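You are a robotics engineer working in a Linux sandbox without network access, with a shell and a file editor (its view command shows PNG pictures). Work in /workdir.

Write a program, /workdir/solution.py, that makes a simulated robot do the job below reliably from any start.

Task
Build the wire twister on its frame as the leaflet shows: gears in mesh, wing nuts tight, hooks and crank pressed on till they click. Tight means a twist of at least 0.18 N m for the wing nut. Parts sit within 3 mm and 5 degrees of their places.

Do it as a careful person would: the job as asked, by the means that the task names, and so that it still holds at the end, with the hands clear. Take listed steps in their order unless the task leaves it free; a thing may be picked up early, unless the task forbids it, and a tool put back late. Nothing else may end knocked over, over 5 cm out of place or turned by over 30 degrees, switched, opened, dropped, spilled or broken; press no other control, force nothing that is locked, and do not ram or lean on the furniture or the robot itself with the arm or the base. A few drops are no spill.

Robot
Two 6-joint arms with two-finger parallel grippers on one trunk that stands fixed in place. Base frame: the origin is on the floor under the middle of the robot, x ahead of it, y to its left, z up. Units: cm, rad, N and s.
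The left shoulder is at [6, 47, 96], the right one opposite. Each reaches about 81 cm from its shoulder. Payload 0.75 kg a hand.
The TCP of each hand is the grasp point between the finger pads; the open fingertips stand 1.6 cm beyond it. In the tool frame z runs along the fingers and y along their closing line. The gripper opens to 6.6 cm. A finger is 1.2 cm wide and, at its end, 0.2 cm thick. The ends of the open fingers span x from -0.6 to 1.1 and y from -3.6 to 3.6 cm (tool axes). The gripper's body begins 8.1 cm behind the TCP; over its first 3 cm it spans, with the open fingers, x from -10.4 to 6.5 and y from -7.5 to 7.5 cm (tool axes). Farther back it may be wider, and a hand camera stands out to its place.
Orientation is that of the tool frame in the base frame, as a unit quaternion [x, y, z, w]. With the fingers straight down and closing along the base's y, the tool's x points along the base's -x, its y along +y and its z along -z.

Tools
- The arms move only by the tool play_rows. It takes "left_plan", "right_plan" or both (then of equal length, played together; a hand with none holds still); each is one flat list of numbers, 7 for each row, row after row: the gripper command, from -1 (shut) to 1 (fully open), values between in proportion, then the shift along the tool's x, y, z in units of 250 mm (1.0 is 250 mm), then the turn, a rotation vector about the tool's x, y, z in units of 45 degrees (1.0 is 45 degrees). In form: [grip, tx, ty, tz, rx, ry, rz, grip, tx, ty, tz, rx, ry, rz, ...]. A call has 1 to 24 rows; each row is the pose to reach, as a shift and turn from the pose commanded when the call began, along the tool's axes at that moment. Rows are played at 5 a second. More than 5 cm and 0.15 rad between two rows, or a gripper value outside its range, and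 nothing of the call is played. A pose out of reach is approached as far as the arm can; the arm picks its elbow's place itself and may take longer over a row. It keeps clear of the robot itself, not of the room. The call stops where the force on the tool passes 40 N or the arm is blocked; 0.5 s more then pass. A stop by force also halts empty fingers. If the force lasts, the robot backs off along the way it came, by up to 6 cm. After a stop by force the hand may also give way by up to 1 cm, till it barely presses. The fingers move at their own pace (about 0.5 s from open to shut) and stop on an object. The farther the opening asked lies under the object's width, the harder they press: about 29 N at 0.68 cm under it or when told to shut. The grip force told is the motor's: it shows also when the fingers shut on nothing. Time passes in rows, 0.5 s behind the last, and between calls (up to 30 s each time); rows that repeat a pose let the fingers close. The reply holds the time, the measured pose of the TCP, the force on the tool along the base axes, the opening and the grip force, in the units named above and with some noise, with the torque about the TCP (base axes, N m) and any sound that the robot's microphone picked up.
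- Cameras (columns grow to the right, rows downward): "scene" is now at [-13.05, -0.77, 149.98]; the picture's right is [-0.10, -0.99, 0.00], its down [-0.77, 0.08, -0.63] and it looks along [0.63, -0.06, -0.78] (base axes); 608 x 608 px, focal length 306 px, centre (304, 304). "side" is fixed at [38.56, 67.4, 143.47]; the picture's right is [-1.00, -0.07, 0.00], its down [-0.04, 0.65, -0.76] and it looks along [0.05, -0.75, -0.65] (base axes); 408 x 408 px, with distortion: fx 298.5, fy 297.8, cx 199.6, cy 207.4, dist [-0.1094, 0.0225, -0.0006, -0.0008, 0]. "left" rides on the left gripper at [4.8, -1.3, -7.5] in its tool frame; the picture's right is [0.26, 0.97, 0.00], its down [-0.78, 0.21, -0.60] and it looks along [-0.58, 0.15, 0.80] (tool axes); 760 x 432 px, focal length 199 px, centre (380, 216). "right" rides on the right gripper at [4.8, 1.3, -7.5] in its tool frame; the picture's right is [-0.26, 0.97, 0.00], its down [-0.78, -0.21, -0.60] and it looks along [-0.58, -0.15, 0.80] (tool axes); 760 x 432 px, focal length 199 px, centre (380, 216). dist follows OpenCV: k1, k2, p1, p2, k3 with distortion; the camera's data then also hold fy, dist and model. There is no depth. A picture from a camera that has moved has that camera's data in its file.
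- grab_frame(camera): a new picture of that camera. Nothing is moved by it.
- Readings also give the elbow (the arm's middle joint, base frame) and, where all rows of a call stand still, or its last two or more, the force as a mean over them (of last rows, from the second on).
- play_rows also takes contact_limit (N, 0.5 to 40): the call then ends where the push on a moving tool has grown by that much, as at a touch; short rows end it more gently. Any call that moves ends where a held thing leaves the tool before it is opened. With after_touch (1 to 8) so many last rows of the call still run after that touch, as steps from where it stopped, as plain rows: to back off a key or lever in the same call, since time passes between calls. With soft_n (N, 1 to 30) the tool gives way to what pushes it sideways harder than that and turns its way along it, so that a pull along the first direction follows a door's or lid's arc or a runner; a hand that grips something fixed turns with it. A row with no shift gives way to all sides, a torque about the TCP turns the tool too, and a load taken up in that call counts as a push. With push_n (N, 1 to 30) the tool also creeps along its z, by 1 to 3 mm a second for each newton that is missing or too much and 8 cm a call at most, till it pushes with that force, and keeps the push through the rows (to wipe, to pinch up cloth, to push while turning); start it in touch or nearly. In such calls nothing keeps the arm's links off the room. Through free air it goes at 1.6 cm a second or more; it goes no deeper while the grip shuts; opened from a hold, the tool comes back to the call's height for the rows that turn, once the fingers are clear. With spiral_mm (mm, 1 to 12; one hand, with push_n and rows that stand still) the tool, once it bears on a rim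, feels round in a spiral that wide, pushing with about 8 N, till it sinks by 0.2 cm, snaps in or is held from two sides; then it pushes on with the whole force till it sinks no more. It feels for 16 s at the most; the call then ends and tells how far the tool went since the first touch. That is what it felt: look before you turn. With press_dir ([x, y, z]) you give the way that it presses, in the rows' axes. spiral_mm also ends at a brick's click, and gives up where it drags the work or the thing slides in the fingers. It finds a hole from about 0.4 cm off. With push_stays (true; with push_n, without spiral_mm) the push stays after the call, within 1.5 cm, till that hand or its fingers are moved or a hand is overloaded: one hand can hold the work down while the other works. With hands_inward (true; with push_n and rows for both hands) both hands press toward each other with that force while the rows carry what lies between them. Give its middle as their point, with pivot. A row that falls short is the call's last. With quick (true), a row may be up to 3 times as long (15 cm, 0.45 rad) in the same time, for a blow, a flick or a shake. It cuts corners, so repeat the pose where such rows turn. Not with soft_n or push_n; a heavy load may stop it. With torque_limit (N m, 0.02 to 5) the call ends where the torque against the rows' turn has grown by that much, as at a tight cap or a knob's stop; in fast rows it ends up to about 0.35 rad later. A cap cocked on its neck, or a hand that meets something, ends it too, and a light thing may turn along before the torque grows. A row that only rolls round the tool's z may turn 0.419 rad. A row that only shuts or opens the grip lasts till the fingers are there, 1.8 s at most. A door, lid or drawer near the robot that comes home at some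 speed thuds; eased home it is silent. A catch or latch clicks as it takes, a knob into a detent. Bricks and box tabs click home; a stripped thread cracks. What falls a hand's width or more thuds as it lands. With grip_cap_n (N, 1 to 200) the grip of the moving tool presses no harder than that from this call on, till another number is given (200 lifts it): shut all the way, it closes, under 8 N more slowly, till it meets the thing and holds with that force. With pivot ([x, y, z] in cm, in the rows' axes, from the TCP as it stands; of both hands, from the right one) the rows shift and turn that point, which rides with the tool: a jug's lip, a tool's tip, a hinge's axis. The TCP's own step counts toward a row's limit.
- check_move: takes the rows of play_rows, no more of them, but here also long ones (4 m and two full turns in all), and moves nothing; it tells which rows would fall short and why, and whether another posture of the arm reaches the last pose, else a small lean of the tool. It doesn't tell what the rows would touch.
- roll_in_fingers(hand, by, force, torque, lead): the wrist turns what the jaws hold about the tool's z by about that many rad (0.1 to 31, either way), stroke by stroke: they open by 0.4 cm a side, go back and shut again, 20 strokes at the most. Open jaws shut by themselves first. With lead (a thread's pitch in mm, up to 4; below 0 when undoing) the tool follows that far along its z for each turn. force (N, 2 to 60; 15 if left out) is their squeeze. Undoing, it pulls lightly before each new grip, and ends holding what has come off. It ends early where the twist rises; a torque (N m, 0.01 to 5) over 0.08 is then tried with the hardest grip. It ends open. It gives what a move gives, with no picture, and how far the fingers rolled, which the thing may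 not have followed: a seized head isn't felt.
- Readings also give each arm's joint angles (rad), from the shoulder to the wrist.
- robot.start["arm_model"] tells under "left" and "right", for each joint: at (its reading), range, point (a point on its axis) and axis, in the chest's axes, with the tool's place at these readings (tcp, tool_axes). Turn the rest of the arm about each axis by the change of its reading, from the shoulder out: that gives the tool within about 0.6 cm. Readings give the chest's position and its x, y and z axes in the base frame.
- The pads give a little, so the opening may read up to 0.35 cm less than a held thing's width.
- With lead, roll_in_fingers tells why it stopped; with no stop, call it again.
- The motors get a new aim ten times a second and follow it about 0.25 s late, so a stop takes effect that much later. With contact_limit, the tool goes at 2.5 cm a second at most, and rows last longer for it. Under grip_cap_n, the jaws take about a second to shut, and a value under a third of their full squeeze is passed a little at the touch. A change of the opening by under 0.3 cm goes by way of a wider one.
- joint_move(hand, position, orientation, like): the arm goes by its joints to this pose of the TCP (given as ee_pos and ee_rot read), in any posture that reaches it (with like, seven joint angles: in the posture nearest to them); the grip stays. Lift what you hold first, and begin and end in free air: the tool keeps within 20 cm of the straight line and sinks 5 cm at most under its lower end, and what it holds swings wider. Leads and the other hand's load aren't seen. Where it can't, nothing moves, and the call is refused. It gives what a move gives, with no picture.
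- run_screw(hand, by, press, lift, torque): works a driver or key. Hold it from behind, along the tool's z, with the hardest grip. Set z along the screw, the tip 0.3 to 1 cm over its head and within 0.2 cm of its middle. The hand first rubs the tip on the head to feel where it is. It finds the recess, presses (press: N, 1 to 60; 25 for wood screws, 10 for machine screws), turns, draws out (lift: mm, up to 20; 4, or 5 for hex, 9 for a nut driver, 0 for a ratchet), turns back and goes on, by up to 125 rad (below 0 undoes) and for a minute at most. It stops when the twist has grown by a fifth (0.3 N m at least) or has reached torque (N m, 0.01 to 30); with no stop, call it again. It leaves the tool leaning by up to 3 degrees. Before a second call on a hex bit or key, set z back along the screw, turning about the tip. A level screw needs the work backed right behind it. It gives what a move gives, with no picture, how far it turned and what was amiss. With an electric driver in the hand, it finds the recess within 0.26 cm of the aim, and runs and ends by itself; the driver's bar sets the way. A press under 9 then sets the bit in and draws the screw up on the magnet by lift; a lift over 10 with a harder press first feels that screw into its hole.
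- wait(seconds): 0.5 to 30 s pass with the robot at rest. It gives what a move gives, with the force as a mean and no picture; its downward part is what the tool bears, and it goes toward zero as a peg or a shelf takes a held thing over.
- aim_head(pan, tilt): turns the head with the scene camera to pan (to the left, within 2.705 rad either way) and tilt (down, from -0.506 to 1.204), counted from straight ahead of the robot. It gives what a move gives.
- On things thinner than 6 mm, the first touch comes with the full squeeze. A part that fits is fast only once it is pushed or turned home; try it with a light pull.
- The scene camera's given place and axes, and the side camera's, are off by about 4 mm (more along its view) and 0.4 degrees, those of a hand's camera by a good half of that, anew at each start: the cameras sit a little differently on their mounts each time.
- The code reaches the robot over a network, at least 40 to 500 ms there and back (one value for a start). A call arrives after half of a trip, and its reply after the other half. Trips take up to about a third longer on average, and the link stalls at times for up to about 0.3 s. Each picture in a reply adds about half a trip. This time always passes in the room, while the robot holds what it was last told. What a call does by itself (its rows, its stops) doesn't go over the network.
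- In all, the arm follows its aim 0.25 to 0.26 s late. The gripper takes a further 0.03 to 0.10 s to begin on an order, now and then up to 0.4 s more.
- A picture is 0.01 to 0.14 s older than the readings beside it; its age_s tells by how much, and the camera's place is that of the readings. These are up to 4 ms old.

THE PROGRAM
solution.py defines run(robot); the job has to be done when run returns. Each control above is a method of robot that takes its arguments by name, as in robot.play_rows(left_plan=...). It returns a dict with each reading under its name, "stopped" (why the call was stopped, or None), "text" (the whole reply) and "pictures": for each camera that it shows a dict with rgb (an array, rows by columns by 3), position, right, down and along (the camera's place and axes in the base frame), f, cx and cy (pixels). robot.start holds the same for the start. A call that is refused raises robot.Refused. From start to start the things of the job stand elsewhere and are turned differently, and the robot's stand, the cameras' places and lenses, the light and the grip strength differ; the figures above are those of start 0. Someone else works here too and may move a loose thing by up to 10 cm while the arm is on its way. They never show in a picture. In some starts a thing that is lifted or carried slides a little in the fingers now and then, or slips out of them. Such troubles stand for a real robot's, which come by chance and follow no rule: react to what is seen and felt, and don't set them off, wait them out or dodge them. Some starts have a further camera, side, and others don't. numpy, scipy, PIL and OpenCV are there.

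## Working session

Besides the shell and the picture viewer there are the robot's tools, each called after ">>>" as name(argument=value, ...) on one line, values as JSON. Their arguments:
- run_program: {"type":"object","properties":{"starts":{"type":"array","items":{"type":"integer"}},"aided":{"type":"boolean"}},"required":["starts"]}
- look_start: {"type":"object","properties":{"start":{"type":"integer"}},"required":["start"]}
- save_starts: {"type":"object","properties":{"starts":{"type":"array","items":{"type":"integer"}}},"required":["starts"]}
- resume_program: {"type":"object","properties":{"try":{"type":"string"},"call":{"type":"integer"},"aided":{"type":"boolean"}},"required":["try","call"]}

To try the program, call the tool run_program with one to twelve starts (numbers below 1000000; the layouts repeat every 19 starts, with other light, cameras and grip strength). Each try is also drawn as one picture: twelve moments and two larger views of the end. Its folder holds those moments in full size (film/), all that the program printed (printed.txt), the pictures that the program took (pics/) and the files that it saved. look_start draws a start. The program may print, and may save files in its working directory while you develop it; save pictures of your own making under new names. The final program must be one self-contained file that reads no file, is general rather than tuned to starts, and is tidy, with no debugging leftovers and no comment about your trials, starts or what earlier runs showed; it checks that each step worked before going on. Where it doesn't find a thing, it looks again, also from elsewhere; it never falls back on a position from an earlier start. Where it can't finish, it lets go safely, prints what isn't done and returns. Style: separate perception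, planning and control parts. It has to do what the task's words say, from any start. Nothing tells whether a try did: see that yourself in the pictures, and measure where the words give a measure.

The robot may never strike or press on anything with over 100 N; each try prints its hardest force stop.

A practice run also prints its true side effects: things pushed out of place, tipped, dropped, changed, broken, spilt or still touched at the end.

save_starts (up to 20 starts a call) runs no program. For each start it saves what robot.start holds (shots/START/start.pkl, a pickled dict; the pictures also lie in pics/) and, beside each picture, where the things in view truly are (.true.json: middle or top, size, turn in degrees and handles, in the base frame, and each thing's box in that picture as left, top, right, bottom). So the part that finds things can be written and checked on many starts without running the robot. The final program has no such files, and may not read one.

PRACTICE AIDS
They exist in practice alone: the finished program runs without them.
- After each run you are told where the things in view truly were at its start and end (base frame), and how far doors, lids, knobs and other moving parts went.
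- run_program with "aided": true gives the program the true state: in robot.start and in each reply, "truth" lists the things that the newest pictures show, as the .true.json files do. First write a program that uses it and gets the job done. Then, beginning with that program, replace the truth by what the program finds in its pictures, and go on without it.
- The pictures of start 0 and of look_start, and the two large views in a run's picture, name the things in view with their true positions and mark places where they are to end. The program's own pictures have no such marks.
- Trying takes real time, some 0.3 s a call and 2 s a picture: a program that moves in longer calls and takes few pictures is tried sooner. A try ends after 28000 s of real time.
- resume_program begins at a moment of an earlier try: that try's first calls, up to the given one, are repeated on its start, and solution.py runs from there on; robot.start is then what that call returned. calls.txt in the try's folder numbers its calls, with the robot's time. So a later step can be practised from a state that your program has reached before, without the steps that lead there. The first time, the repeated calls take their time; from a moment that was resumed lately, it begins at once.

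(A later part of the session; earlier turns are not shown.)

```bash
cd /workdir && cat src/i_lookout.py src/f_search.py
```

```text
# ======================================================================================
# The job: looking
# ======================================================================================

class Lookout:
    """Takes the cameras to where they are needed, and keeps the bench's record true to what they show."""
    # Azimuth off the arm's bearing, tilt and roll (degrees) and distance of the looks at the bare frame.
    FRAME_LOOKS = ((0, 30, 0, 22), (0, 20, 40, 20), (0, 12, 0, 19), (0, 20, -40, 20),
                   (-28, 38, 0, 18), (0, 40, 0, 16), (28, 38, 0, 18))
    # Each hand's lane (y) over the bench, and the x and tilt (degrees) of its looks along it.
    LANES = {"right": -29, "left": 19}
    LANE_LOOKS = ((33, -12), (38, 0), (48, 7), (57, 20))
    # Azimuth and tilt (degrees) and distance of the looks for a fallen part, and at it.
    WIDE_LOOKS = ((-40, 20, 24), (40, 20, 24), (0, 5, 24))
    CLOSE_LOOKS = ((0, 10, 14), (-55, 28, 14), (55, 28, 14))

    def __init__(self, robot, hands, bench):
        self.robot, self.hands, self.bench = robot, hands, bench

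    def park(self, hand):
        table = self.bench.table
        spot = np.array([32, 42 * np.sign(SHOULDERS[hand.side][1]), table + 26])
        if np.linalg.norm(hand.tool[:3, 3] - spot) > 3:
            hand.rise(at_least(table + 18))
            goal = pose(spot, hand_rotation(bearing(hand.side, spot), 0))
            if not hand.jump(goal):
                hand.travel(goal, at_least(table + 18))

    def use(self, side):
        """The hand of this side, after the other has made way."""
        for hand in self.hands.values():
            if hand.side != side:
                self.park(hand)
        return self.hands.get(side)

    def look(self, hand, target, rotation, distance):
        tool = viewing_pose(hand.model, target, rotation, distance)
        lack = just_clear(self.bench, hand_points(hand.grip))(tool) - tool[2, 3]
        hand.travel(within_reach(hand.model, raised(tool, max(lack, 0))), above_all(self.bench))
        return hand.shoot().view()

    def look_aslant(self, hand, target, azimuth, tilt, distance):
        return self.look(hand, target, hand_rotation(bearing(hand.side, target) + azimuth * DEG, tilt * DEG), distance)

    def find_frame(self):
        self.use(None)
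        for pan in (0.0, -0.3, 0.3):
            self.robot.aim_head(pan=pan, tilt=0.85)
            picture = self.robot.grab_frame(camera="scene")["pictures"]["scene"]
            finds = search(FRAME, View(picture, camera_pose(picture)), self.bench.table + BOARD_HEIGHT, np.inf, 1, 4)
            note("scene", [find.score for find in finds])
            if finds and finds[0].score > 0.55:
                return finds[0].place
        raise Setback("the frame was not found")

    def calibrate(self):
        """Finds the frame, and from pictures of it the errors of both arms."""
        calibration = Calibration([hand.model for hand in self.hands.values()], self.find_frame())
        middle = apply(calibration.frame, (0, -1, 0))
        for side in self.hands:
            hand, used = self.use(side), 0
            for azimuth, tilt, roll, distance in self.FRAME_LOOKS:
                rotation = hand_rotation(bearing(side, middle) + azimuth * DEG, tilt * DEG) @ about_z(roll * DEG)
                hand.travel(viewing_pose(hand.model, middle, rotation, distance), at_least(self.bench.table + 11))
                shot = hand.shoot()
                if not used:
                    calibration.fit_fingers(shot)
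                used += calibration.add(shot)
            if used < 5:
                raise Setback(f"the {side} camera did not see the frame well enough")
        agreement = calibration.finish()
        note("calibrated", agreement, calibration.frame[:3, 3], yaw_of(calibration.frame) / DEG)
        if agreement < 0.55:
            raise Setback("the pictures of the frame do not agree")
        self.bench.frame = calibration.frame
        self.bench.table = calibration.frame[2, 3] - BOARD_HEIGHT

    def overview(self, side, offset):
        """Views from above along this hand's lane; those from a shifted lane take in the table's near edge too."""
        hand, table = self.use(side), self.bench.table
        hand.rise(at_least(table + 14))
        hand.grip = 0
        for x, tilt in self.LANE_LOOKS[offset == 0:]:
            tool = pose((x, self.LANES[side] + offset, table + 20), hand_rotation(0, tilt * DEG))
            hand.travel(within_reach(hand.model, tool), at_least(table + 19))
            yield hand.shoot().view()

    def survey(self):
        """Looks over the bench from above, and from further lanes till every loose part has been seen well."""
        bench, sighted, table_map = self.bench, [], TableMap(self.bench.table)
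        kinds = [kind for kind in KINDS if bench.wanted(kind)]
        for offset in (0, 10, -10):
            for side in self.LANES:
                for view in self.overview(side, offset):
                    sighted += sight_parts(view, bench, kinds)
                    table_map.add(view)
            bench.set_stock(take_stock(sighted, bench), table_map)
            note("stock", [(p.kind.shape.name[:6], *p.place[:2, 3].round(1), round(p.score, 2)) for p in bench.loose], len(bench.bins))
            if not any(map(bench.lacks, kinds)) and all(part.score > 0.7 for part in bench.loose):
                return

    def views_round(self, point, looks):
        """Views of the point past the open fingers, from those sides that the nearer hand can get to."""
        hand, views = self.use(nearer_side(pose(point))), []
        hand.grip, far_off = FULL_OPENING, ramp(span(hand.side, pose(point)), 55, 72)
        for azimuth, tilt, distance in looks:
            with contextlib.suppress(Setback):
                views.append(self.look_aslant(hand, point, azimuth, tilt + (36 - tilt) * far_off * 0.7, distance))
        return views

    def examine(self, kind, point):
        """The unknown part of this kind that close views show near the point, or None."""
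        shape, views = WHOLE[kind.shape], self.views_round(point, self.CLOSE_LOOKS)
        for hint in colour_hints(shape, views, self.bench, point, 1)[:2] if len(views) > 1 else ():
            find = sight_stray(shape, views, hint.place[:3, 3])
            for view in views: note("stray", hint.score, find.score, lean_of(find.place) / DEG, find.place[:3, 3], draw=(shape, view, find.place))
            stray = Part(kind, find.place, find.score, astray=True)
            if find.score > 0.75 and not self.bench.knows_of(stray):
                return stray
        return None

    def hunt(self, kind, clue, everywhere=False):
        """The fallen part of this kind near the clue or, farther and farther off, anywhere on the table; or None."""
        bench, examined = self.bench, []
        patches = level_grid(((31, 70), (-48, 48)), 0, 18).reshape(-1, 3) if everywhere else []
        for middle in sorted([clue[:3, 3], *patches], key=lambda point: spacing(pose(point), clue)):
            middle = np.r_[middle[:2], bench.table + 2]
            views = self.views_round(middle, self.WIDE_LOOKS)
            hints = colour_hints(WHOLE[kind.shape], views, bench, middle, 11) if views else []
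            note("hints", kind.shape.name, middle, [(hint.score, hint.place[:3, 3]) for hint in hints[:4]])
            for hint in hints[:3]:
                if all(spacing(hint.place, other.place) > 1.5 for other in examined):
                    examined.append(hint)
                    if stray := self.examine(kind, hint.place[:3, 3]):
                        return stray
        return None

    def track_frame(self, view, reach=1.2, swing=6 * DEG, least=0.3):
        """Brings the frame's place up to date; returns whether the view shows it."""
        find = sight_frame(self.bench.shape(), view, self.bench.frame, reach, swing)
        note("frame", find.score, difference(find.place, self.bench.frame), draw=(self.bench.shape(), view, find.place))
        if find.score > least:
            self.bench.frame = find.place
        return find.score > least

    def seek_frame(self):
        """Looks for the frame from farther off, with one hand after the other."""
        nearer = nearer_side(self.bench.frame)
        for side in sorted(self.hands, key=lambda side: side != nearer):
            hand = self.use(side)
            for azimuth in (0, 25):
                view = self.look_aslant(hand, self.bench.frame[:3, 3], azimuth, 25, 24)
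                if self.track_frame(view, 1.5, 20 * DEG, 0.4) or self.track_frame(view, 11, 30 * DEG, 0.35):
                    return
        raise Setback("the frame is out of sight")

    def confirm(self, part, views, reach, least):
        """Brings a loose part's place up to date from close views, of which the last has to show it."""
        shape = part.shape
        turns = np.arange(-9, 10, 3) * DEG if shape.period and len(views) == 1 else (0,)
        place = locate(shape, views[-1], part.place, reach, turns).place
        if shape is COVER:
            place = upright(sight_cover(views[-1], place))
        elif len(views) > 1:
            place = fit_place(shape, views, place, [0.3, 0.3, 0.1, 0.002, 0.002, 0.1 if shape.period else 1e-4])
        note("look" if len(views) == 1 else "hover", rate(shape, views[-1], place, 0.5), difference(place, part.place), draw=(shape, views[-1], place))
        if rate(shape, views[-1], place, 0.5) < least:
            self.bench.mistaken.append(part)
            raise Setback(f"a {shape.name} is not where it was seen")
        part.place = place

    def sight_held(self, hand, transfer, may_have_tipped):
        """The held part's pose in the tool's axes, and the view that shows it."""
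        shape = transfer.part.kind.shape
        if not hand.holds(transfer.width):
            raise Setback(f"a {shape.name} has slipped out of the fingers")
        shot = hand.shoot()
        shot.opening = max(shot.opening, transfer.width)
        view, tool = shot.view(), shot.tool()
        place = sight_held(shape, view, tool, transfer.held, may_have_tipped)
        note("held", hand.opening, edge_score(shape, view, place), difference(place, tool @ transfer.held), draw=(shape, view, place))
        return inverse(tool) @ place, view

    def sight_mesh(self, view):
        """Brings the large gear's turn up to date, if the view shows it."""
        large = self.bench.fitted(LARGE_GEARS)
        find = locate(LARGE_GEAR, view, self.bench.frame @ large.place, 0.1, np.arange(-9, 10, 2) * DEG)
        note("large", find.score, difference(find.place, self.bench.frame @ large.place), draw=(LARGE_GEAR, view, find.place))
        if find.score > 0.5:
            large.place = pose(large.place[:3, 3], (inverse(self.bench.frame) @ find.place)[:3, :3])

    def sight_slot(self, hand, slot, near=True):
        """The place, in the frame's axes, of the part on this slot's axis; None if no view shows one.

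        Where the hand is near, the first view is from where it stands.
        """
        bench, kind = self.bench, slot.kind
        for azimuth in (None, 0, 25)[not near:]:
            target = (bench.frame @ bench.seat(slot))[:3, 3]
            view = hand.shoot().view() if azimuth is None else self.look_aslant(hand, target, azimuth, 30, 15)
            self.track_frame(view)
            if kind in MESHING:
                self.sight_mesh(view)
            find = sight_seated(kind, view, bench.frame @ bench.seat(slot))
            note("slot", find.score, difference(find.place, bench.frame @ bench.seat(slot)), draw=(kind.shape, view, find.place))
            if find.score > (0.28 if kind is SLEEVES else 0.5):
                place = inverse(bench.frame) @ find.place
                return pose((*slot.spot, max(place[2, 3], slot.height)), about_z(yaw_of(place)))
        return None


# ======================================================================================
# Perception: finding things
# ======================================================================================

def colour_maps(view):
    """How much each pixel is of each colour, judged against the green of the table."""
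    if view.colours is None:
        logs = np.log(view.image + 8)
        warm, cool, light = logs[..., 0] - logs[..., 1], logs[..., 2] - logs[..., 1], logs.mean(2)
        green = (warm < -0.08) & (warm > -0.5) & (np.abs(cool + 0.05) < 0.2) & (light > 3.9) & (view.free > 0)
        usual = [np.median(layer[green]) if green.sum() > 500 else default
                 for layer, default in ((warm, -0.22), (cool, -0.07), (light, 4.9))]
        warm, cool, light = warm - usual[0], cool - usual[1], light - usual[2]
        small = cv2.resize(view.image, None, fx=0.25, fy=0.25, interpolation=cv2.INTER_AREA).astype(np.uint8)
        ground = np.log(cv2.resize(cv2.medianBlur(small, 21), light.shape[::-1]).astype(np.float32) + 8)
        glare, golden = ramp(view.image[..., 1], 215, 240), ramp(warm, 0, 0.12) * ramp(-warm, -0.9, -0.65)
        grey = ramp(warm, 0.06, 0.14) * ramp(-warm, -0.55, -0.4) * ramp(cool, -0.1, 0) * ramp(-cool, -0.45, -0.3)
        view.colours = {
            "blue": ramp(cool - warm, 0.3, 0.6),
            "red": ramp(warm, 0.55, 0.85) * ramp(cool, -0.7, -0.45),
            "yellow": ramp(-cool, 0.22, 0.55) * golden,
            "lemon": ramp(-cool, 0.22 - 0.13 * glare, 0.55 - 0.3 * glare) * golden,
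            "black": ramp(-light, 0.35, 0.75) * ramp(-np.abs(warm - 0.15), -0.45, -0.3) * ramp(cool, -0.3, -0.1),
            "white": ramp(light, -0.3, 0) * ramp(warm, 0.05, 0.13) * ramp(cool, -0.06, 0.02) * ramp(-warm, -0.5, -0.35),
            "pale": ramp(light, 0, 0.2) * ramp(warm, 0.05, 0.15) * ramp(cool, -0.45, -0.25),
            "table": ramp(-np.hypot(warm, cool), -0.2, -0.1),
            "steel": (ramp(np.linalg.norm(logs - ground, axis=2) + np.abs(warm), 0.12, 0.4)
                      * ramp(-np.hypot(warm - 0.12, cool - 0.03), -0.45, -0.28))}
        view.colours["black"] = np.maximum(view.colours["black"], grey * ramp(-light, -0.2, 0))
        view.colours["brass"] = np.maximum(view.colours["yellow"], 0.8 * glare)
    return view.colours


def colour_map(view, name):
    """A colour's map; "not red" and the like stand for any other colour."""
    maps = colour_maps(view)
    return 1 - maps[name[4:]] if name.startswith("not ") else maps[name]


def paint_score(shape, view, place):
    """From 0 to 1: how well the colours suit the shape at this place."""
    score = 1.0
    for name, points in shape.paint.items():
        pixels = view.project(apply(place, points))
        shown = view.shows(pixels)
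        score *= np.sum(view.sample(colour_map(view, name), pixels) * shown) / max(shown.sum(), 0.5 * len(shown))
    return score


def paint_map(shape, view, spots):
    """How well the shape's two rings of colour suit, for each spot of a level grid."""
    scores, step = 1.0, spots[1, 0, 0] - spots[0, 0, 0]
    for name, points in list(shape.paint.items())[:2]:
        pixels = view.project(spots + points[0, 2] * UP)
        shown = view.shows(pixels).astype(np.float32)
        cells = np.round(points[:, :2] / step).astype(int)
        kernel = np.zeros((2 * np.abs(cells).max() + 1,) * 2, np.float32)
        np.add.at(kernel, tuple((cells + len(kernel) // 2).T), 1 / len(cells))
        total, share = (cv2.filter2D(layer, -1, kernel) for layer in (view.sample(colour_map(view, name), pixels) * shown, shown))
        scores = scores * total / np.maximum(share, 0.5)
    return cv2.GaussianBlur(scores, (0, 0), 1.0)


@dataclass
class Find:
    score: float
    place: np.ndarray


def turns_of(shape, step=0.25):
    """The turns at which the shape looks different, so close that its rim moves by about this step."""
    size = np.abs(np.vstack([points for points, _ in shape.edges])[:, :2]).max()
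    count = int(shape.period * size / (step + 0.2 * step * size)) + 1
    return np.arange(count) * shape.period / count


def rate(shape, view, place, floor=0.0):
    """About 1 where the picture shows the shape at this place; its colours count at least the floor."""
    return max(edge_score(shape, view, place), 0) * np.sqrt(max(paint_score(shape, view, place), floor)) / shape.clarity


def pixel_grid(view, place, reach):
    return square_grid(reach, max(0.1, 1.2 * np.linalg.norm(place[:3, 3] - view.camera[:3, 3]) / view.focal))


def locate(shape, view, place, reach, turns=(0,), floor=0.5):
    """The best upright place of the shape within this reach of the given one, at its height."""
    _, place = best_place(shape, view, place, pixel_grid(view, place, reach), turns)
    place = fit_place(shape, [view], place, [0.3, 0.3, 0.01, 0.002, 0.002, 0.1 if shape.period else 1e-4], (2, 2, 1.5))
    return Find(rate(shape, view, place, floor), place)


def sight_frame(shape, view, place, reach, swing=6 * DEG):
    """Where the view shows the frame, which is expected at this place and may be off by the reach."""
    spread = [0.15, 0.15, 1e-3, 1e-4, 1e-4, 0.01]
    turns = np.arange(-swing, swing + DEG, 2 * DEG)
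    _, afar = best_place(shape, view, place, square_grid(reach, 0.15 + 0.02 * reach), turns, 1.5 + 0.1 * reach)
    near, far = (fit_place(shape, [view], start, spread, (4, 3, 2, 1.5)) for start in (place, afar))
    near, far = (Find(edge_score(shape, view, found), found) for found in (near, far))
    return far if far.score > near.score + 0.06 else near


def sight_cover(view, place):
    """The cover's pose near the given one; it is so large that one view tells its distance too."""
    outward = unit((place[:3, 3] - view.camera[:3, 3]) * LEVEL)
    _, place = best_place(COVER, view, place, square_grid(0.72, 0.06, [outward, UP]) - 0.2 * UP, blur=0.8)
    return fit_place(COVER, [view], place, [0.3, 0.3, 0.3, 0.02, 0.02, 0.03], (4, 3, 2, 1.5))


def sight_held(shape, view, tool, held, may_have_tipped):
    """Where the view shows a part that the tool held so. It may have slid down, or tipped between the pads."""
    expected, yaw = tool @ held, 0.03 if shape.period else 1e-4
    if shape is COVER:
        return sight_cover(view, expected)
    best = fit_place(shape, [view], expected, [0.1, 0.1, 0.03, 0.002, 0.002, yaw], (1.5, 1.5))
    best = Find(edge_score(shape, view, best) + 0.1, between(expected, best, 0.5))
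    for pitch in np.arange(-32, 33, 4) * DEG if may_have_tipped else (0,):
        tipped = spun(expected, apply(tool, BETWEEN_TIPS - 0.3 * UP), pitch, tool[:3, 1])
        _, place = best_place(shape, view, tipped, np.outer(np.arange(-1.5, 0.5, 0.05), UP), blur=0.8)
        place = fit_place(shape, [view], place, [0.05, 0.05, 0.15, 0.002, 0.002, yaw], (2, 1.5, 1.5))
        score = edge_score(shape, view, place) - 0.2 * abs(pitch)
        if score > best.score:
            best = Find(score, place)
    return best.place


def sight_seated(kind, view, seat):
    """Where the view shows a part that is in its seat, with some play, or sits higher up on the seat's axis."""
    shape = kind.shape
    turns = (0,) if kind is COVERS else turns_of(shape, 0.15)
    _, place = best_place(shape, view, seat, np.outer(np.arange(-0.1, kind.depth + 0.3, 0.05), UP), turns)
    place = fit_place(shape, [view], place, [0.03, 0.03, 0.2, 0.002, 0.002, 0.1 if shape.period else 1e-4], (2, 1.5))
    on_axis = Find(rate(shape, view, place, 0.5), place)
    if kind is NUTS:
        return on_axis
    seated = locate(shape, view, seat, 0.3, turns)
    return on_axis if on_axis.score > seated.score + 0.15 else seated


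def level_grid(area, height, step):
    return np.stack(np.meshgrid(*(np.arange(*span, step) for span in area), [height], indexing="ij"), -1)[:, :, 0]


def search(shape, view, height, radius, count, spare=12):
    """Upright things of this shape that stand at this height near the camera, the best first.

    So many are expected, and so many spare patches of their colour are tried as well.
    """
    spots = level_grid(KIT_AREA, height, 0.25)
    scores = paint_map(shape, view, spots) * (np.linalg.norm(spots[..., :2] - view.camera[:2, 3], axis=-1) < radius)
    peaks = np.argwhere((scores >= cv2.dilate(scores, np.ones((9, 9)))) & (scores > 0.15))
    hints = []
    for peak in sorted(map(tuple, peaks), key=lambda peak: -scores[peak])[:count + spare]:
        start, core = pose(spots[peak]), shape.core or shape
        score, place = best_place(core, view, start, pixel_grid(view, start, shape.slack), turns_of(core))
        hints.append(Find(score * np.sqrt(scores[peak]), place))
    hints = [hint for hint in distinct(hints)[:count + 1] if hint.score > 0.08]
    return distinct([locate(shape, view, hint.place, 0.3, turns_of(shape) if shape.core else (0,), 0.0) for hint in hints])


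def distinct(finds, gap=1.5):
    kept = []
    for find in sorted(finds, key=lambda find: -find.score):
        if all(spacing(find.place, other.place) > gap for other in kept):
            kept.append(find)
    return kept


def sight_parts(view, bench, kinds):
    """The loose parts of these kinds that the view seems to show."""
    return [Part(kind, find.place, find.score) for kind in kinds
            for find in search(kind.shape, view, bench.table + kind.rest, 32, bench.wanted(kind))
            if find.score > 0.5 and bench.may_lie_at(kind, find.place)]


def take_stock(sighted, bench):
    """Gives each spot to the kind that suits it best, and keeps as many parts as are wanted; strays stay."""
    strays = [part for part in bench.loose if part.astray]
    parts = strays + [part for part in distinct(sighted, 2.2)
                      if all(spacing(part.place, stray.place) > 2.2 for stray in strays)]
    return [part for kind in KINDS for part in [part for part in parts if part.kind is kind][:bench.wanted(kind)]]


def unexplained(view, colour, bench):
    """Two layers: the colour's map, and where it counts; it does not count on known things of that colour."""
    colours, counts = colour_map(view, colour), view.free.copy()
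    for x, y, radius, top in bench.pillars():
        corners = np.vstack([ring(radius + 0.15, z, 10, (x, y)) for z in (top + 0.1, max(top - 3.5, bench.table))])
        corners = apply(inverse(view.camera), corners)
        if corners[:, 2].min() > 1:
            outline = cv2.convexHull(view.pixels(corners).round().astype(np.int32))
            inside = cv2.fillConvexPoly(np.zeros(counts.shape, np.uint8), outline, 1)
            if cv2.mean(colours, inside)[0] > 0.2:
                counts[inside > 0] = 0
    return np.dstack([colours * counts, counts]).astype(np.float32)


def body_size(points):
    return 0.3 + np.sqrt(np.var(points, axis=0).sum())


def colour_hints(shape, views, bench, middle, reach):
    """Points near the middle at which the views agree on a patch of the shape's colour and size, the best first."""
    (colour, body), = shape.paint.items()
    size, hints = body_size(body), []
    area = [np.clip((at - reach, at + reach), *span) for at, span in zip(middle, TABLE_TOP)]
    maps = [unexplained(view, colour, bench) for view in views]
    for height in bench.table + np.arange(0.9, 9, 0.6):
        spots, layers = level_grid(np.add(area, (-3, 3)), height, 0.25), []
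        for view, pair in zip(views, maps):
            pair = view.sample(pair, view.project(spots))
            inner, outer = (cv2.GaussianBlur(pair, (0, 0), width * size) for width in (1.6, 6))
            contrast = inner[..., 0] / np.maximum(inner[..., 1], 0.7) - outer[..., 0] / np.maximum(outer[..., 1], 0.3)
            layers.append(np.ma.array(contrast, mask=pair[..., 1] < 0.9))
        layers = np.ma.stack(layers)
        scores = ((layers.min(0) + layers.mean(0)) / 2).filled(0) * ramp(layers.count(0), 0.8, 2.4)
        peaks = (scores >= cv2.dilate(scores, np.ones((7, 7)))) & (scores > 0.08)
        hints += [Find(score * (1 - 0.4 * np.linalg.norm(spot[:2] - middle[:2]) / (reach + 3)), pose(spot))
                  for score, spot in zip(scores[peaks], spots[peaks])]
    return distinct(hints, 2.5)


def attitudes(shape, count):
    """Rotations that stand the shape's axis in so many directions, with each of its turns about that axis."""
    return [about_z(2.4 * index) @ about_y(np.arccos(1 - 2 * index / (count - 1))) @ about_z(roll)
            for index in range(count) for roll in turns_of(shape, 0.4)]


def sight_stray(shape, views, point):
    """The pose, leaning in any way, that suits the views best for a shape whose coloured piece is at this point."""
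    def best_shifts(places, step, blur, count):
        shifts, finds = square_grid(3.1 * step, step, np.eye(3)), []
        for place in places:
            scores = sum(edge_scores(shape, view, place, shifts, blur, 80) for view in views)
            finds.append(Find(scores.max(), shifted(place, shifts[scores.argmax()])))
        return [find.place for find in sorted(finds, key=lambda find: -find.score)[:count]]

    (_, body), = shape.paint.items()
    size, finds = body_size(body), []
    places = [pose(point - rotation @ body.mean(0), rotation) for rotation in attitudes(shape, 120)]
    for place in best_shifts(best_shifts(places, 0.18 * size, 1.6 * size, 40), 0.1, 1.2, 14):
        place = fit_place(shape, views, place, [0.3] * 3 + [0.2] * 3, (4, 3, 2, 2, 1.5))
        if shape is WHOLE[SLEEVE] and place[2, 2] < 0:
            place = place @ pose(SLEEVES.height * UP, about_y(np.pi))
        if lean_of(place) < 7 * DEG:
            place = fit_place(shape, views, upright(place), [0.3] * 3 + [1e-4, 1e-4, 0.1], (2, 1.5))
        finds.append(Find(np.mean(sorted(rate(shape, view, place, 0.3) for view in views)[-2:]), place))
    return max(finds, key=lambda find: find.score)


class TableMap:
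    """Which cells of the table some view has shown bare, and which all views have shown in a strong colour."""
    BIN_HEIGHT = 7.0

    def __init__(self, height):
        self.height, self.cells = height, level_grid(TABLE_TOP, height, 1.0)
        self.bare = np.zeros(self.cells.shape[:2], bool)
        self.vivid = np.full(self.cells.shape[:2], np.nan)

    def add(self, view):
        pixels, maps = view.project(self.cells + 0.5 * UP), colour_maps(view)
        shown = view.shows(pixels)
        vivid = view.sample(np.max([maps[name] for name in ("red", "blue", "yellow")], axis=0), pixels)
        self.bare |= shown & (view.sample(maps["table"], pixels) > 0.5)
        self.vivid[shown] = np.fmin(self.vivid, vivid)[shown]

    def bins(self):
        """Upright cylinders (x, y, radius, top) that fill the storage bins."""
        _, labels, stats, _ = cv2.connectedComponentsWithStats((self.vivid > 0.5).astype(np.uint8))
        filled = (labels > 0) & (stats[labels, cv2.CC_STAT_AREA] > 25)
        cells = self.cells[::2, ::2][filled[::2, ::2]]
        return np.c_[cells[:, :2], np.full((len(cells), 2), (2.0, self.height + self.BIN_HEIGHT))]

    def room(self):
        """The cells, and for each how far the bare table reaches round it."""
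        room = cv2.distanceTransform(np.pad(self.bare, 1).astype(np.uint8), cv2.DIST_L2, 5)[1:-1, 1:-1]
        return self.cells.reshape(-1, 3), room.ravel()
```

```bash
cd /workdir && cat src/c_kit.py
```

```text
# ======================================================================================
# Geometry: the kit and the fingers
# ======================================================================================

TABLE_HEIGHT = 74.0
BOARD_HEIGHT = 2.6
TABLE_TOP = ((19, 80), (-65, 58))  # the stretch of table, in x and y, that the arms work over
DECK = (-1982.0, 0, 2000.0, 82.5)  # the robot's own deck, as the rim of a vast cylinder: x, y, radius, top
KIT_AREA = ((21, 78), (-58, 44))  # the part of it on which the kit may be laid out

# The frame's origin is on top of its board, over the middle hole; x points away from the robot.
# A part's origin is the middle of its underside.
HOLES = {"middle": (0, 0), "left": (0, 4.26), "far": (3.689, -2.13), "near": (-3.689, -2.13),
         "crank": (0, -4.86)}
STUDS = {"far": (4.7, 5.12), "near": (-4.7, -8.18)}
STUD_HEIGHT = 3.75
THREAD_PITCH = 0.125
GEAR_MODULE = 0.3
GEAR_PIN = 1.4
WHEEL_TOP = 2.2
COVER_THICKNESS = 0.8
BOARD_SIDES = (-6.6, 6.6, -10.29, 7.29)
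COVER_SIDES = (-6.2, 6.2, -9.7, 6.7)


def stud(centre):
    return Lathe([(0.39, 0), (0.39, STUD_HEIGHT - 0.1), (0.29, STUD_HEIGHT)], centre,
                 rims=[(0.39, 0), (0.29, STUD_HEIGHT)], step=0.3)


def gear_shape(name, teeth, radius, height, colour):
    pitch = GEAR_MODULE * teeth / 2
    tooth = np.array([(pitch - 0.38, -0.21), (pitch, -0.2), (pitch + 0.3, -0.09),
                      (pitch + 0.3, 0.09), (pitch, 0.2), (pitch - 0.38, 0.21)])
    outline = np.vstack([tooth @ about_z(2 * np.pi * k / teeth)[:2, :2].T for k in range(teeth)])
    shaft = Lathe([(radius, WHEEL_TOP), (radius, height - 0.2), (radius - 0.17, height)],
                  rims=[(radius, WHEEL_TOP), (radius - 0.17, height)])
    return Shape(name, [Prism(outline, GEAR_PIN, WHEEL_TOP, corners=False), shaft],
                 paint={colour: ring(pitch - 0.55, WHEEL_TOP, 12), f"not {colour}": ring(pitch + 1.2, GEAR_PIN, 12)},
                 period=2 * np.pi / teeth, slack=0.4 + 0.25 * pitch, clarity=0.55)


def nut_shape():
    wing = np.array([(0.75, 0.38), (1.8, 0.9), (1.8, 1.9), (1.55, 2.1), (1.1, 2.1), (0.66, 1.15)])
    upright = np.array([[1.0, 0, 0], [0, 0, -1], [0, 1, 0]])
    wings = [Prism(wing * [sign, 1], -0.19, 0.19, upright, corners=False) for sign in (1, -1)]
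    hub = Shape("hub", [Lathe([(0.83, 0), (0.67, 1.15)])], [circle_edge(0.42, 1.15)])
    return Shape("wing nut", hub.solids + wings, hub.marks, period=np.pi, slack=0.9, clarity=0.55, core=hub,
                 paint={"steel": ring(0.45, 1.15, 8), "table": ring(2.4, 0, 12)})


FRAME = Shape("frame",
              [Prism(rectangle(*BOARD_SIDES), -2.0, 0, step=0.6, faces=(1,), corners=False)]
              + [stud(centre) for centre in STUDS.values()],
              [circle_edge(0.72, 0, centre) for centre in HOLES.values()],
              paint={"pale": ring(5.9, 0, 16, (0, -1.5)), "not pale": ring(12, -BOARD_HEIGHT, 16, (0, -1.5))},
              period=2 * np.pi, slack=3.5, clarity=0.7)
BUSH = Shape("bush", [Lathe([(0.7, 0.9), (0.7, 1.2), (1.0, 1.2), (1.0, 1.8)], rims=[(1.0, 1.2), (1.0, 1.8)])],
             [circle_edge(0.54, 1.8)], paint={"brass": ring(0.7, 1.8, 8), "not brass": ring(1.9, 0.8, 12), "not table": ring(1.6, 1.2, 12)})
LARGE_GEAR = gear_shape("large gear", 18, 0.6, 4.1, "lemon")
CRANK_GEAR = gear_shape("crank gear", 14, 0.7, 4.9, "red")
SMALL_GEAR = gear_shape("small gear", 10, 0.6, 4.9, "white")
SLEEVE = Shape("sleeve", [Lathe([(0.9, 0), (0.9, 2.2)])], [circle_edge(0.54, 2.2)],
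               paint={"steel": ring(0.7, 2.2, 8), "table": ring(2.0, 0, 12)}, slack=1.2, clarity=0.88)
KNOB = Lathe([(1.2, 1.0), (1.2, 2.4), (1.1, 2.5)], rims=[(1.2, 1.0), (1.15, 2.47)])
COVER = Shape("cover", [KNOB],
              Prism(rectangle(*COVER_SIDES), 0, COVER_THICKNESS, step=0.7, corners=False).edges()
              + [circle_edge(0.66, COVER_THICKNESS, HOLES[name], 0.4) for name in HOLES if name != "middle"],
              paint={"black": ring(0.6, 2.2, 8), "not black": ring(2.6, 0.8, 12)},
              period=2 * np.pi, slack=1.0, clarity=0.5, core=Shape("knob", [KNOB]))
NUT = nut_shape()
HOOK = Shape("hook", [Lathe([(0.93, 0), (0.93, 1.6), (0.4, 2.1)], rims=[(0.93, 0), (0.93, 1.6)])],
             paint={"blue": ring(0.55, 1.3, 8), "not blue": ring(2.0, 0, 12)})
CRANK_HUB = Lathe([(1.08, 0), (1.08, 1.45)])
CRANK = Shape("crank", [CRANK_HUB, Prism(rectangle(0.8, 3.0, -0.58, 0.58), 0.1, 0.75),
                        Lathe([(0.66, 1.1), (0.66, 3.5), (0.45, 3.7)], (2.42, 0), rims=[(0.45, 3.7)])],
              paint={"black": ring(0.5, 1.1, 8), "not black": ring(2.2, 0, 12), "red": ring(0.3, 3.3, 4, (2.42, 0))},
              period=2 * np.pi, slack=1.4, clarity=0.62, core=Shape("hub", [CRANK_HUB]))


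def whole(shape, colour, body, solids=(), marks=(), clarity=0.6):
    """The shape with the pieces that are hidden while it is laid out; body lists points inside its coloured piece."""
    return Shape(shape.name, shape.solids + list(solids), shape.marks + list(marks), {colour: np.vstack(body)},
                 shape.period, clarity=clarity)


def whole_gear(shape, colour, radius):
    pin = Lathe([(0.33, 0), (0.47, 0.17), (0.47, GEAR_PIN)], rims=[(0.36, 0), (0.47, GEAR_PIN)])
    return whole(shape, colour, [ring(radius, (GEAR_PIN + WHEEL_TOP) / 2, 12)], [pin], clarity=0.5)


WHOLE = {
    BUSH: whole(BUSH, "brass", [ring(0.5, 0.4, 6), ring(0.75, 1.5, 8)],
                [Lathe([(0.62, 0), (0.7, 0.1), (0.7, 1.0)], rims=[(0.68, 0.05), (0.7, 1.2)])], [circle_edge(0.46, 0)]),
    LARGE_GEAR: whole_gear(LARGE_GEAR, "lemon", 1.9),
    CRANK_GEAR: whole_gear(CRANK_GEAR, "red", 1.5),
    SMALL_GEAR: whole_gear(SMALL_GEAR, "white", 1.0),
    SLEEVE: whole(SLEEVE, "steel", [ring(0.6, 0.5, 6), ring(0.6, 1.7, 6)], marks=[circle_edge(0.54, 0)]),
    COVER: whole(COVER, "black", [ring(0.8, 1.8, 8)], clarity=0.45),
    NUT: whole(NUT, "steel", [ring(0.5, 0.6, 4), ring(1.3, 1.3, 2)], marks=[circle_edge(0.42, 0)], clarity=0.5),
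    HOOK: whole(HOOK, "blue", [ring(0.6, 0.4, 6), ring(0.6, 1.4, 6)],
                [Lathe([(0.13, 2.1), (0.13, 2.65)], rims=[], step=0.1)], [circle_edge(0.65, 0), circle_edge(0.93, 1.17, step=0.4)]),
    CRANK: whole(CRANK, "red", [ring(0.4, z, 4, (2.42, 0)) for z in (1.7, 3.1)], clarity=0.5)}


@dataclass(eq=False)
class Kind:
    """A sort of part, and how it is taken and put in."""
    shape: Shape
    count: int
    width: float  # between the fingers
    tips: float  # height of the fingertips over its underside when they hold it
    depth: float  # how far it slides into or onto its place
    pillars: tuple  # upright cylinders (x, y, radius, height) that it fills
    handles: tuple  # where it can be taken however it lies: x, height and width
    stand: float = 0.0  # how far the stand that it is laid out in reaches round it; 0 for none
    sideways: float = None  # how far the hand's azimuth may be from its own x (None: any way)
    facing: float = 0.0  # the turn from its own x to that azimuth
    swing: float = 0.0  # how far it is turned clockwise at its place

    @property
    def height(self):
        return max(pillar[3] for pillar in self.pillars)

    @property
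    def radius(self):
        return max(np.hypot(x, y) + radius for x, y, radius, _ in self.pillars)

    @property
    def hull(self):
        """Points round all of it."""
        return np.vstack([ring(radius, z, 8, (x, y)) for x, y, radius, height in self.pillars for z in (0, height)])

    def outline(self):
        """Points on its edges."""
        return np.vstack([points for points, _ in WHOLE[self.shape].edges])

    @property
    def rest(self):
        """The height of its underside over the table where it is laid out."""
        return 0.6 if self.stand else 0.0


def slab(x0, x1, y0, y1, height):
    """Upright cylinders that about fill a rectangle."""
    return tuple((x, y, 2.3, height) for x in np.linspace(x0 + 1.9, x1 - 1.9, 4) for y in np.linspace(y0 + 1.9, y1 - 1.9, 5))


def gear_kind(shape, count, width, tips, radius, height):
    return Kind(shape, count, width, tips, GEAR_PIN, ((0, 0, radius, WHEEL_TOP), (0, 0, width / 2, height)),
                ((0, height - 0.5, width), (0, height - 1.0, width), (0, 0.5, 0.94)), stand=4.2)


BUSHES = Kind(BUSH, 5, 2.0, 1.15, 1.2, ((0, 0, 1.0, 1.8),), ((0, 1.5, 2.0), (0, 0.4, 1.4)), stand=2.4)
LARGE_GEARS = gear_kind(LARGE_GEAR, 1, 1.2, 2.5, 3.0, 4.1)
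CRANK_GEARS = gear_kind(CRANK_GEAR, 1, 1.4, 2.9, 2.4, 4.9)
SMALL_GEARS = gear_kind(SMALL_GEAR, 3, 1.2, 2.9, 1.8, 4.9)
SLEEVES = Kind(SLEEVE, 2, 1.8, 0.6, STUD_HEIGHT, ((0, 0, 0.9, 2.2),), ((0, 1.2, 1.8),))
COVERS = Kind(COVER, 1, 2.4, 1.15, 1.7, ((0, 0, 1.2, 2.5),) + slab(*COVER_SIDES, COVER_THICKNESS), ((0, 1.8, 2.4),))
NUTS = Kind(NUT, 2, 3.6, 0.65, 0.75, ((0, 0, 0.85, 1.15), (1.2, 0, 0.6, 2.1), (-1.2, 0, 0.6, 2.1)), ((0, 1.3, 3.6),),
            sideways=0.0, facing=np.pi / 2, swing=50 * DEG)
HOOKS = Kind(HOOK, 3, 1.86, 0.55, 1.0, ((0, 0, 0.93, 2.1), (0, 0, 0.75, 4.1)), ((0, 0.9, 1.86),))
CRANKS = Kind(CRANK, 1, 2.16, 0.5, 1.0, ((0, 0, 1.08, 1.45), (1.5, 0, 0.65, 0.75), (2.42, 0, 0.7, 3.7)),
              ((0, 0.8, 2.16), (2.42, 2.6, 1.32)), sideways=15 * DEG)
KINDS = (BUSHES, LARGE_GEARS, CRANK_GEARS, SMALL_GEARS, SLEEVES, COVERS, NUTS, HOOKS, CRANKS)
MESHING = (SMALL_GEARS, CRANK_GEARS)
KEYED = MESHING + (COVERS,)
CLICKING = (HOOKS, CRANKS)


@dataclass(eq=False)
class Slot:
    """A place on the frame, and the kind of part that belongs there."""
    name: str
    kind: Kind
    spot: tuple
    height: float


COVER_TOP = 2.2 + COVER_THICKNESS
SLOTS = ([Slot(f"{name} bush", BUSHES, HOLES[name], -1.2) for name in ("crank", "far", "middle", "near", "left")]
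         + [Slot("large gear", LARGE_GEARS, HOLES["middle"], -0.8)]
         + [Slot(f"{name} gear", SMALL_GEARS, HOLES[name], -0.8) for name in ("left", "far", "near")]
         + [Slot("crank gear", CRANK_GEARS, HOLES["crank"], -0.8)]
         + [Slot(f"{name} sleeve", SLEEVES, spot, 0) for name, spot in STUDS.items()]
         + [Slot("cover", COVERS, HOLES["middle"], 2.2)]
         + [Slot(f"{name} wing nut", NUTS, STUDS[name], COVER_TOP) for name in ("near", "far")]
         + [Slot(f"{name} hook", HOOKS, HOLES[name], COVER_TOP + 0.1) for name in ("left", "far", "near")]
         + [Slot("crank", CRANKS, HOLES["crank"], COVER_TOP + 0.1)])


@dataclass(eq=False)
class Part:
    kind: Kind
    place: np.ndarray
    score: float = 1.0
    astray: bool = False  # whether it has fallen, and may lie in any way and on anything

    @property
    def shape(self):
        return WHOLE[self.kind.shape] if self.astray else self.kind.shape

    @property
    def bottom(self):
        return apply(self.place, self.kind.outline)[:, 2].min()

    @property
    def middle(self):
        return apply(self.place, self.kind.outline.mean(0))


def assembly_shape(parts):
    """The frame with these parts on it, whose places are in its axes. Teeth, wings and sleeves have play."""
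    solids, marks = list(FRAME.solids), list(FRAME.marks)
    for part in parts:
        solids += [Mounted(solid, part.place, isinstance(solid, Lathe) and part.kind is not SLEEVES)
                   for solid in part.kind.shape.solids]
        marks += moved_edges(part.kind.shape.marks, part.place) if part.kind in (BUSHES, COVERS) else []
    return Shape("frame", solids, marks, FRAME.paint, FRAME.period, FRAME.slack, FRAME.clarity)


# One finger in the tool's axes, with y counted outward from its pad; the tips are off the TCP in x.
FINGER_TIP = np.array([(-0.15, 0, 1.57), (0.8, 0, 1.57), (-0.15, 0.27, 1.57), (0.8, 0.27, 1.57)])
BETWEEN_TIPS = FINGER_TIP[:2].mean(0)
FINGER_HULLS = [
    np.vstack([FINGER_TIP, [(-2.6, 0.65, -5.2), (-2.6, 2.6, -5.2), (1.87, 0.55, -3.6), (1.87, 2.5, -3.6),
                            (1.6, 0.65, -5.4), (1.6, 2.8, -5.4)]]),
    np.array([(x, y, z) for x, z in ((1.8, -3.5), (2.35, -3.85), (2.62, -4.4), (2.55, -5.0), (1.7, -5.6))
              for y in (0.68, 3.0)]),
    np.array([(x, y, z) for x in (-2.7, 1.9) for y in (0.75, 3.1) for z in (-5.2, -7.2)])]
FINGER_EDGES = [((-0.15, 0, 1.57), (-1.23, 0.29, -1.43)), ((-0.15, 0, 1.57), (0.8, 0, 1.57)),
                ((0.8, 0.27, 1.57), (1.42, 1.54, -1.43))]
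FINGER_RAIL = np.array([(x, y, z) for x in (-3, -9) for y in (-12, 12) for z in (-5.6, -7.3)])


def on_fingers(points, opening):
    """Points of the one finger, set on the two fingers of a gripper that is so far open."""
    return [(np.array(points) + [0, opening / 2, 0]) * [1, sign, 1] for sign in (1, -1)]


def hand_hulls(opening):
    return [hull for piece in FINGER_HULLS for hull in on_fingers(piece, opening)] + [FINGER_RAIL]


def in_fingers_way(points, opening):
    """Whether any of these points of the tool's axes is met by fingers that come in and close to this opening."""
    x, y, back = points[:, 0], points[:, 1], BETWEEN_TIPS[2] + 0.15 - points[:, 2]
    return np.any((back > 0) & (np.abs(y) > opening / 2 + 0.15) & (x > -0.3 - 0.36 * back) & (x < 0.95 + 0.25 * back))


def finger_shape(opening):
    return Shape("fingers", [], [line_edge(*ends, 0.15) for edge in FINGER_EDGES for ends in on_fingers(edge, opening)])
```

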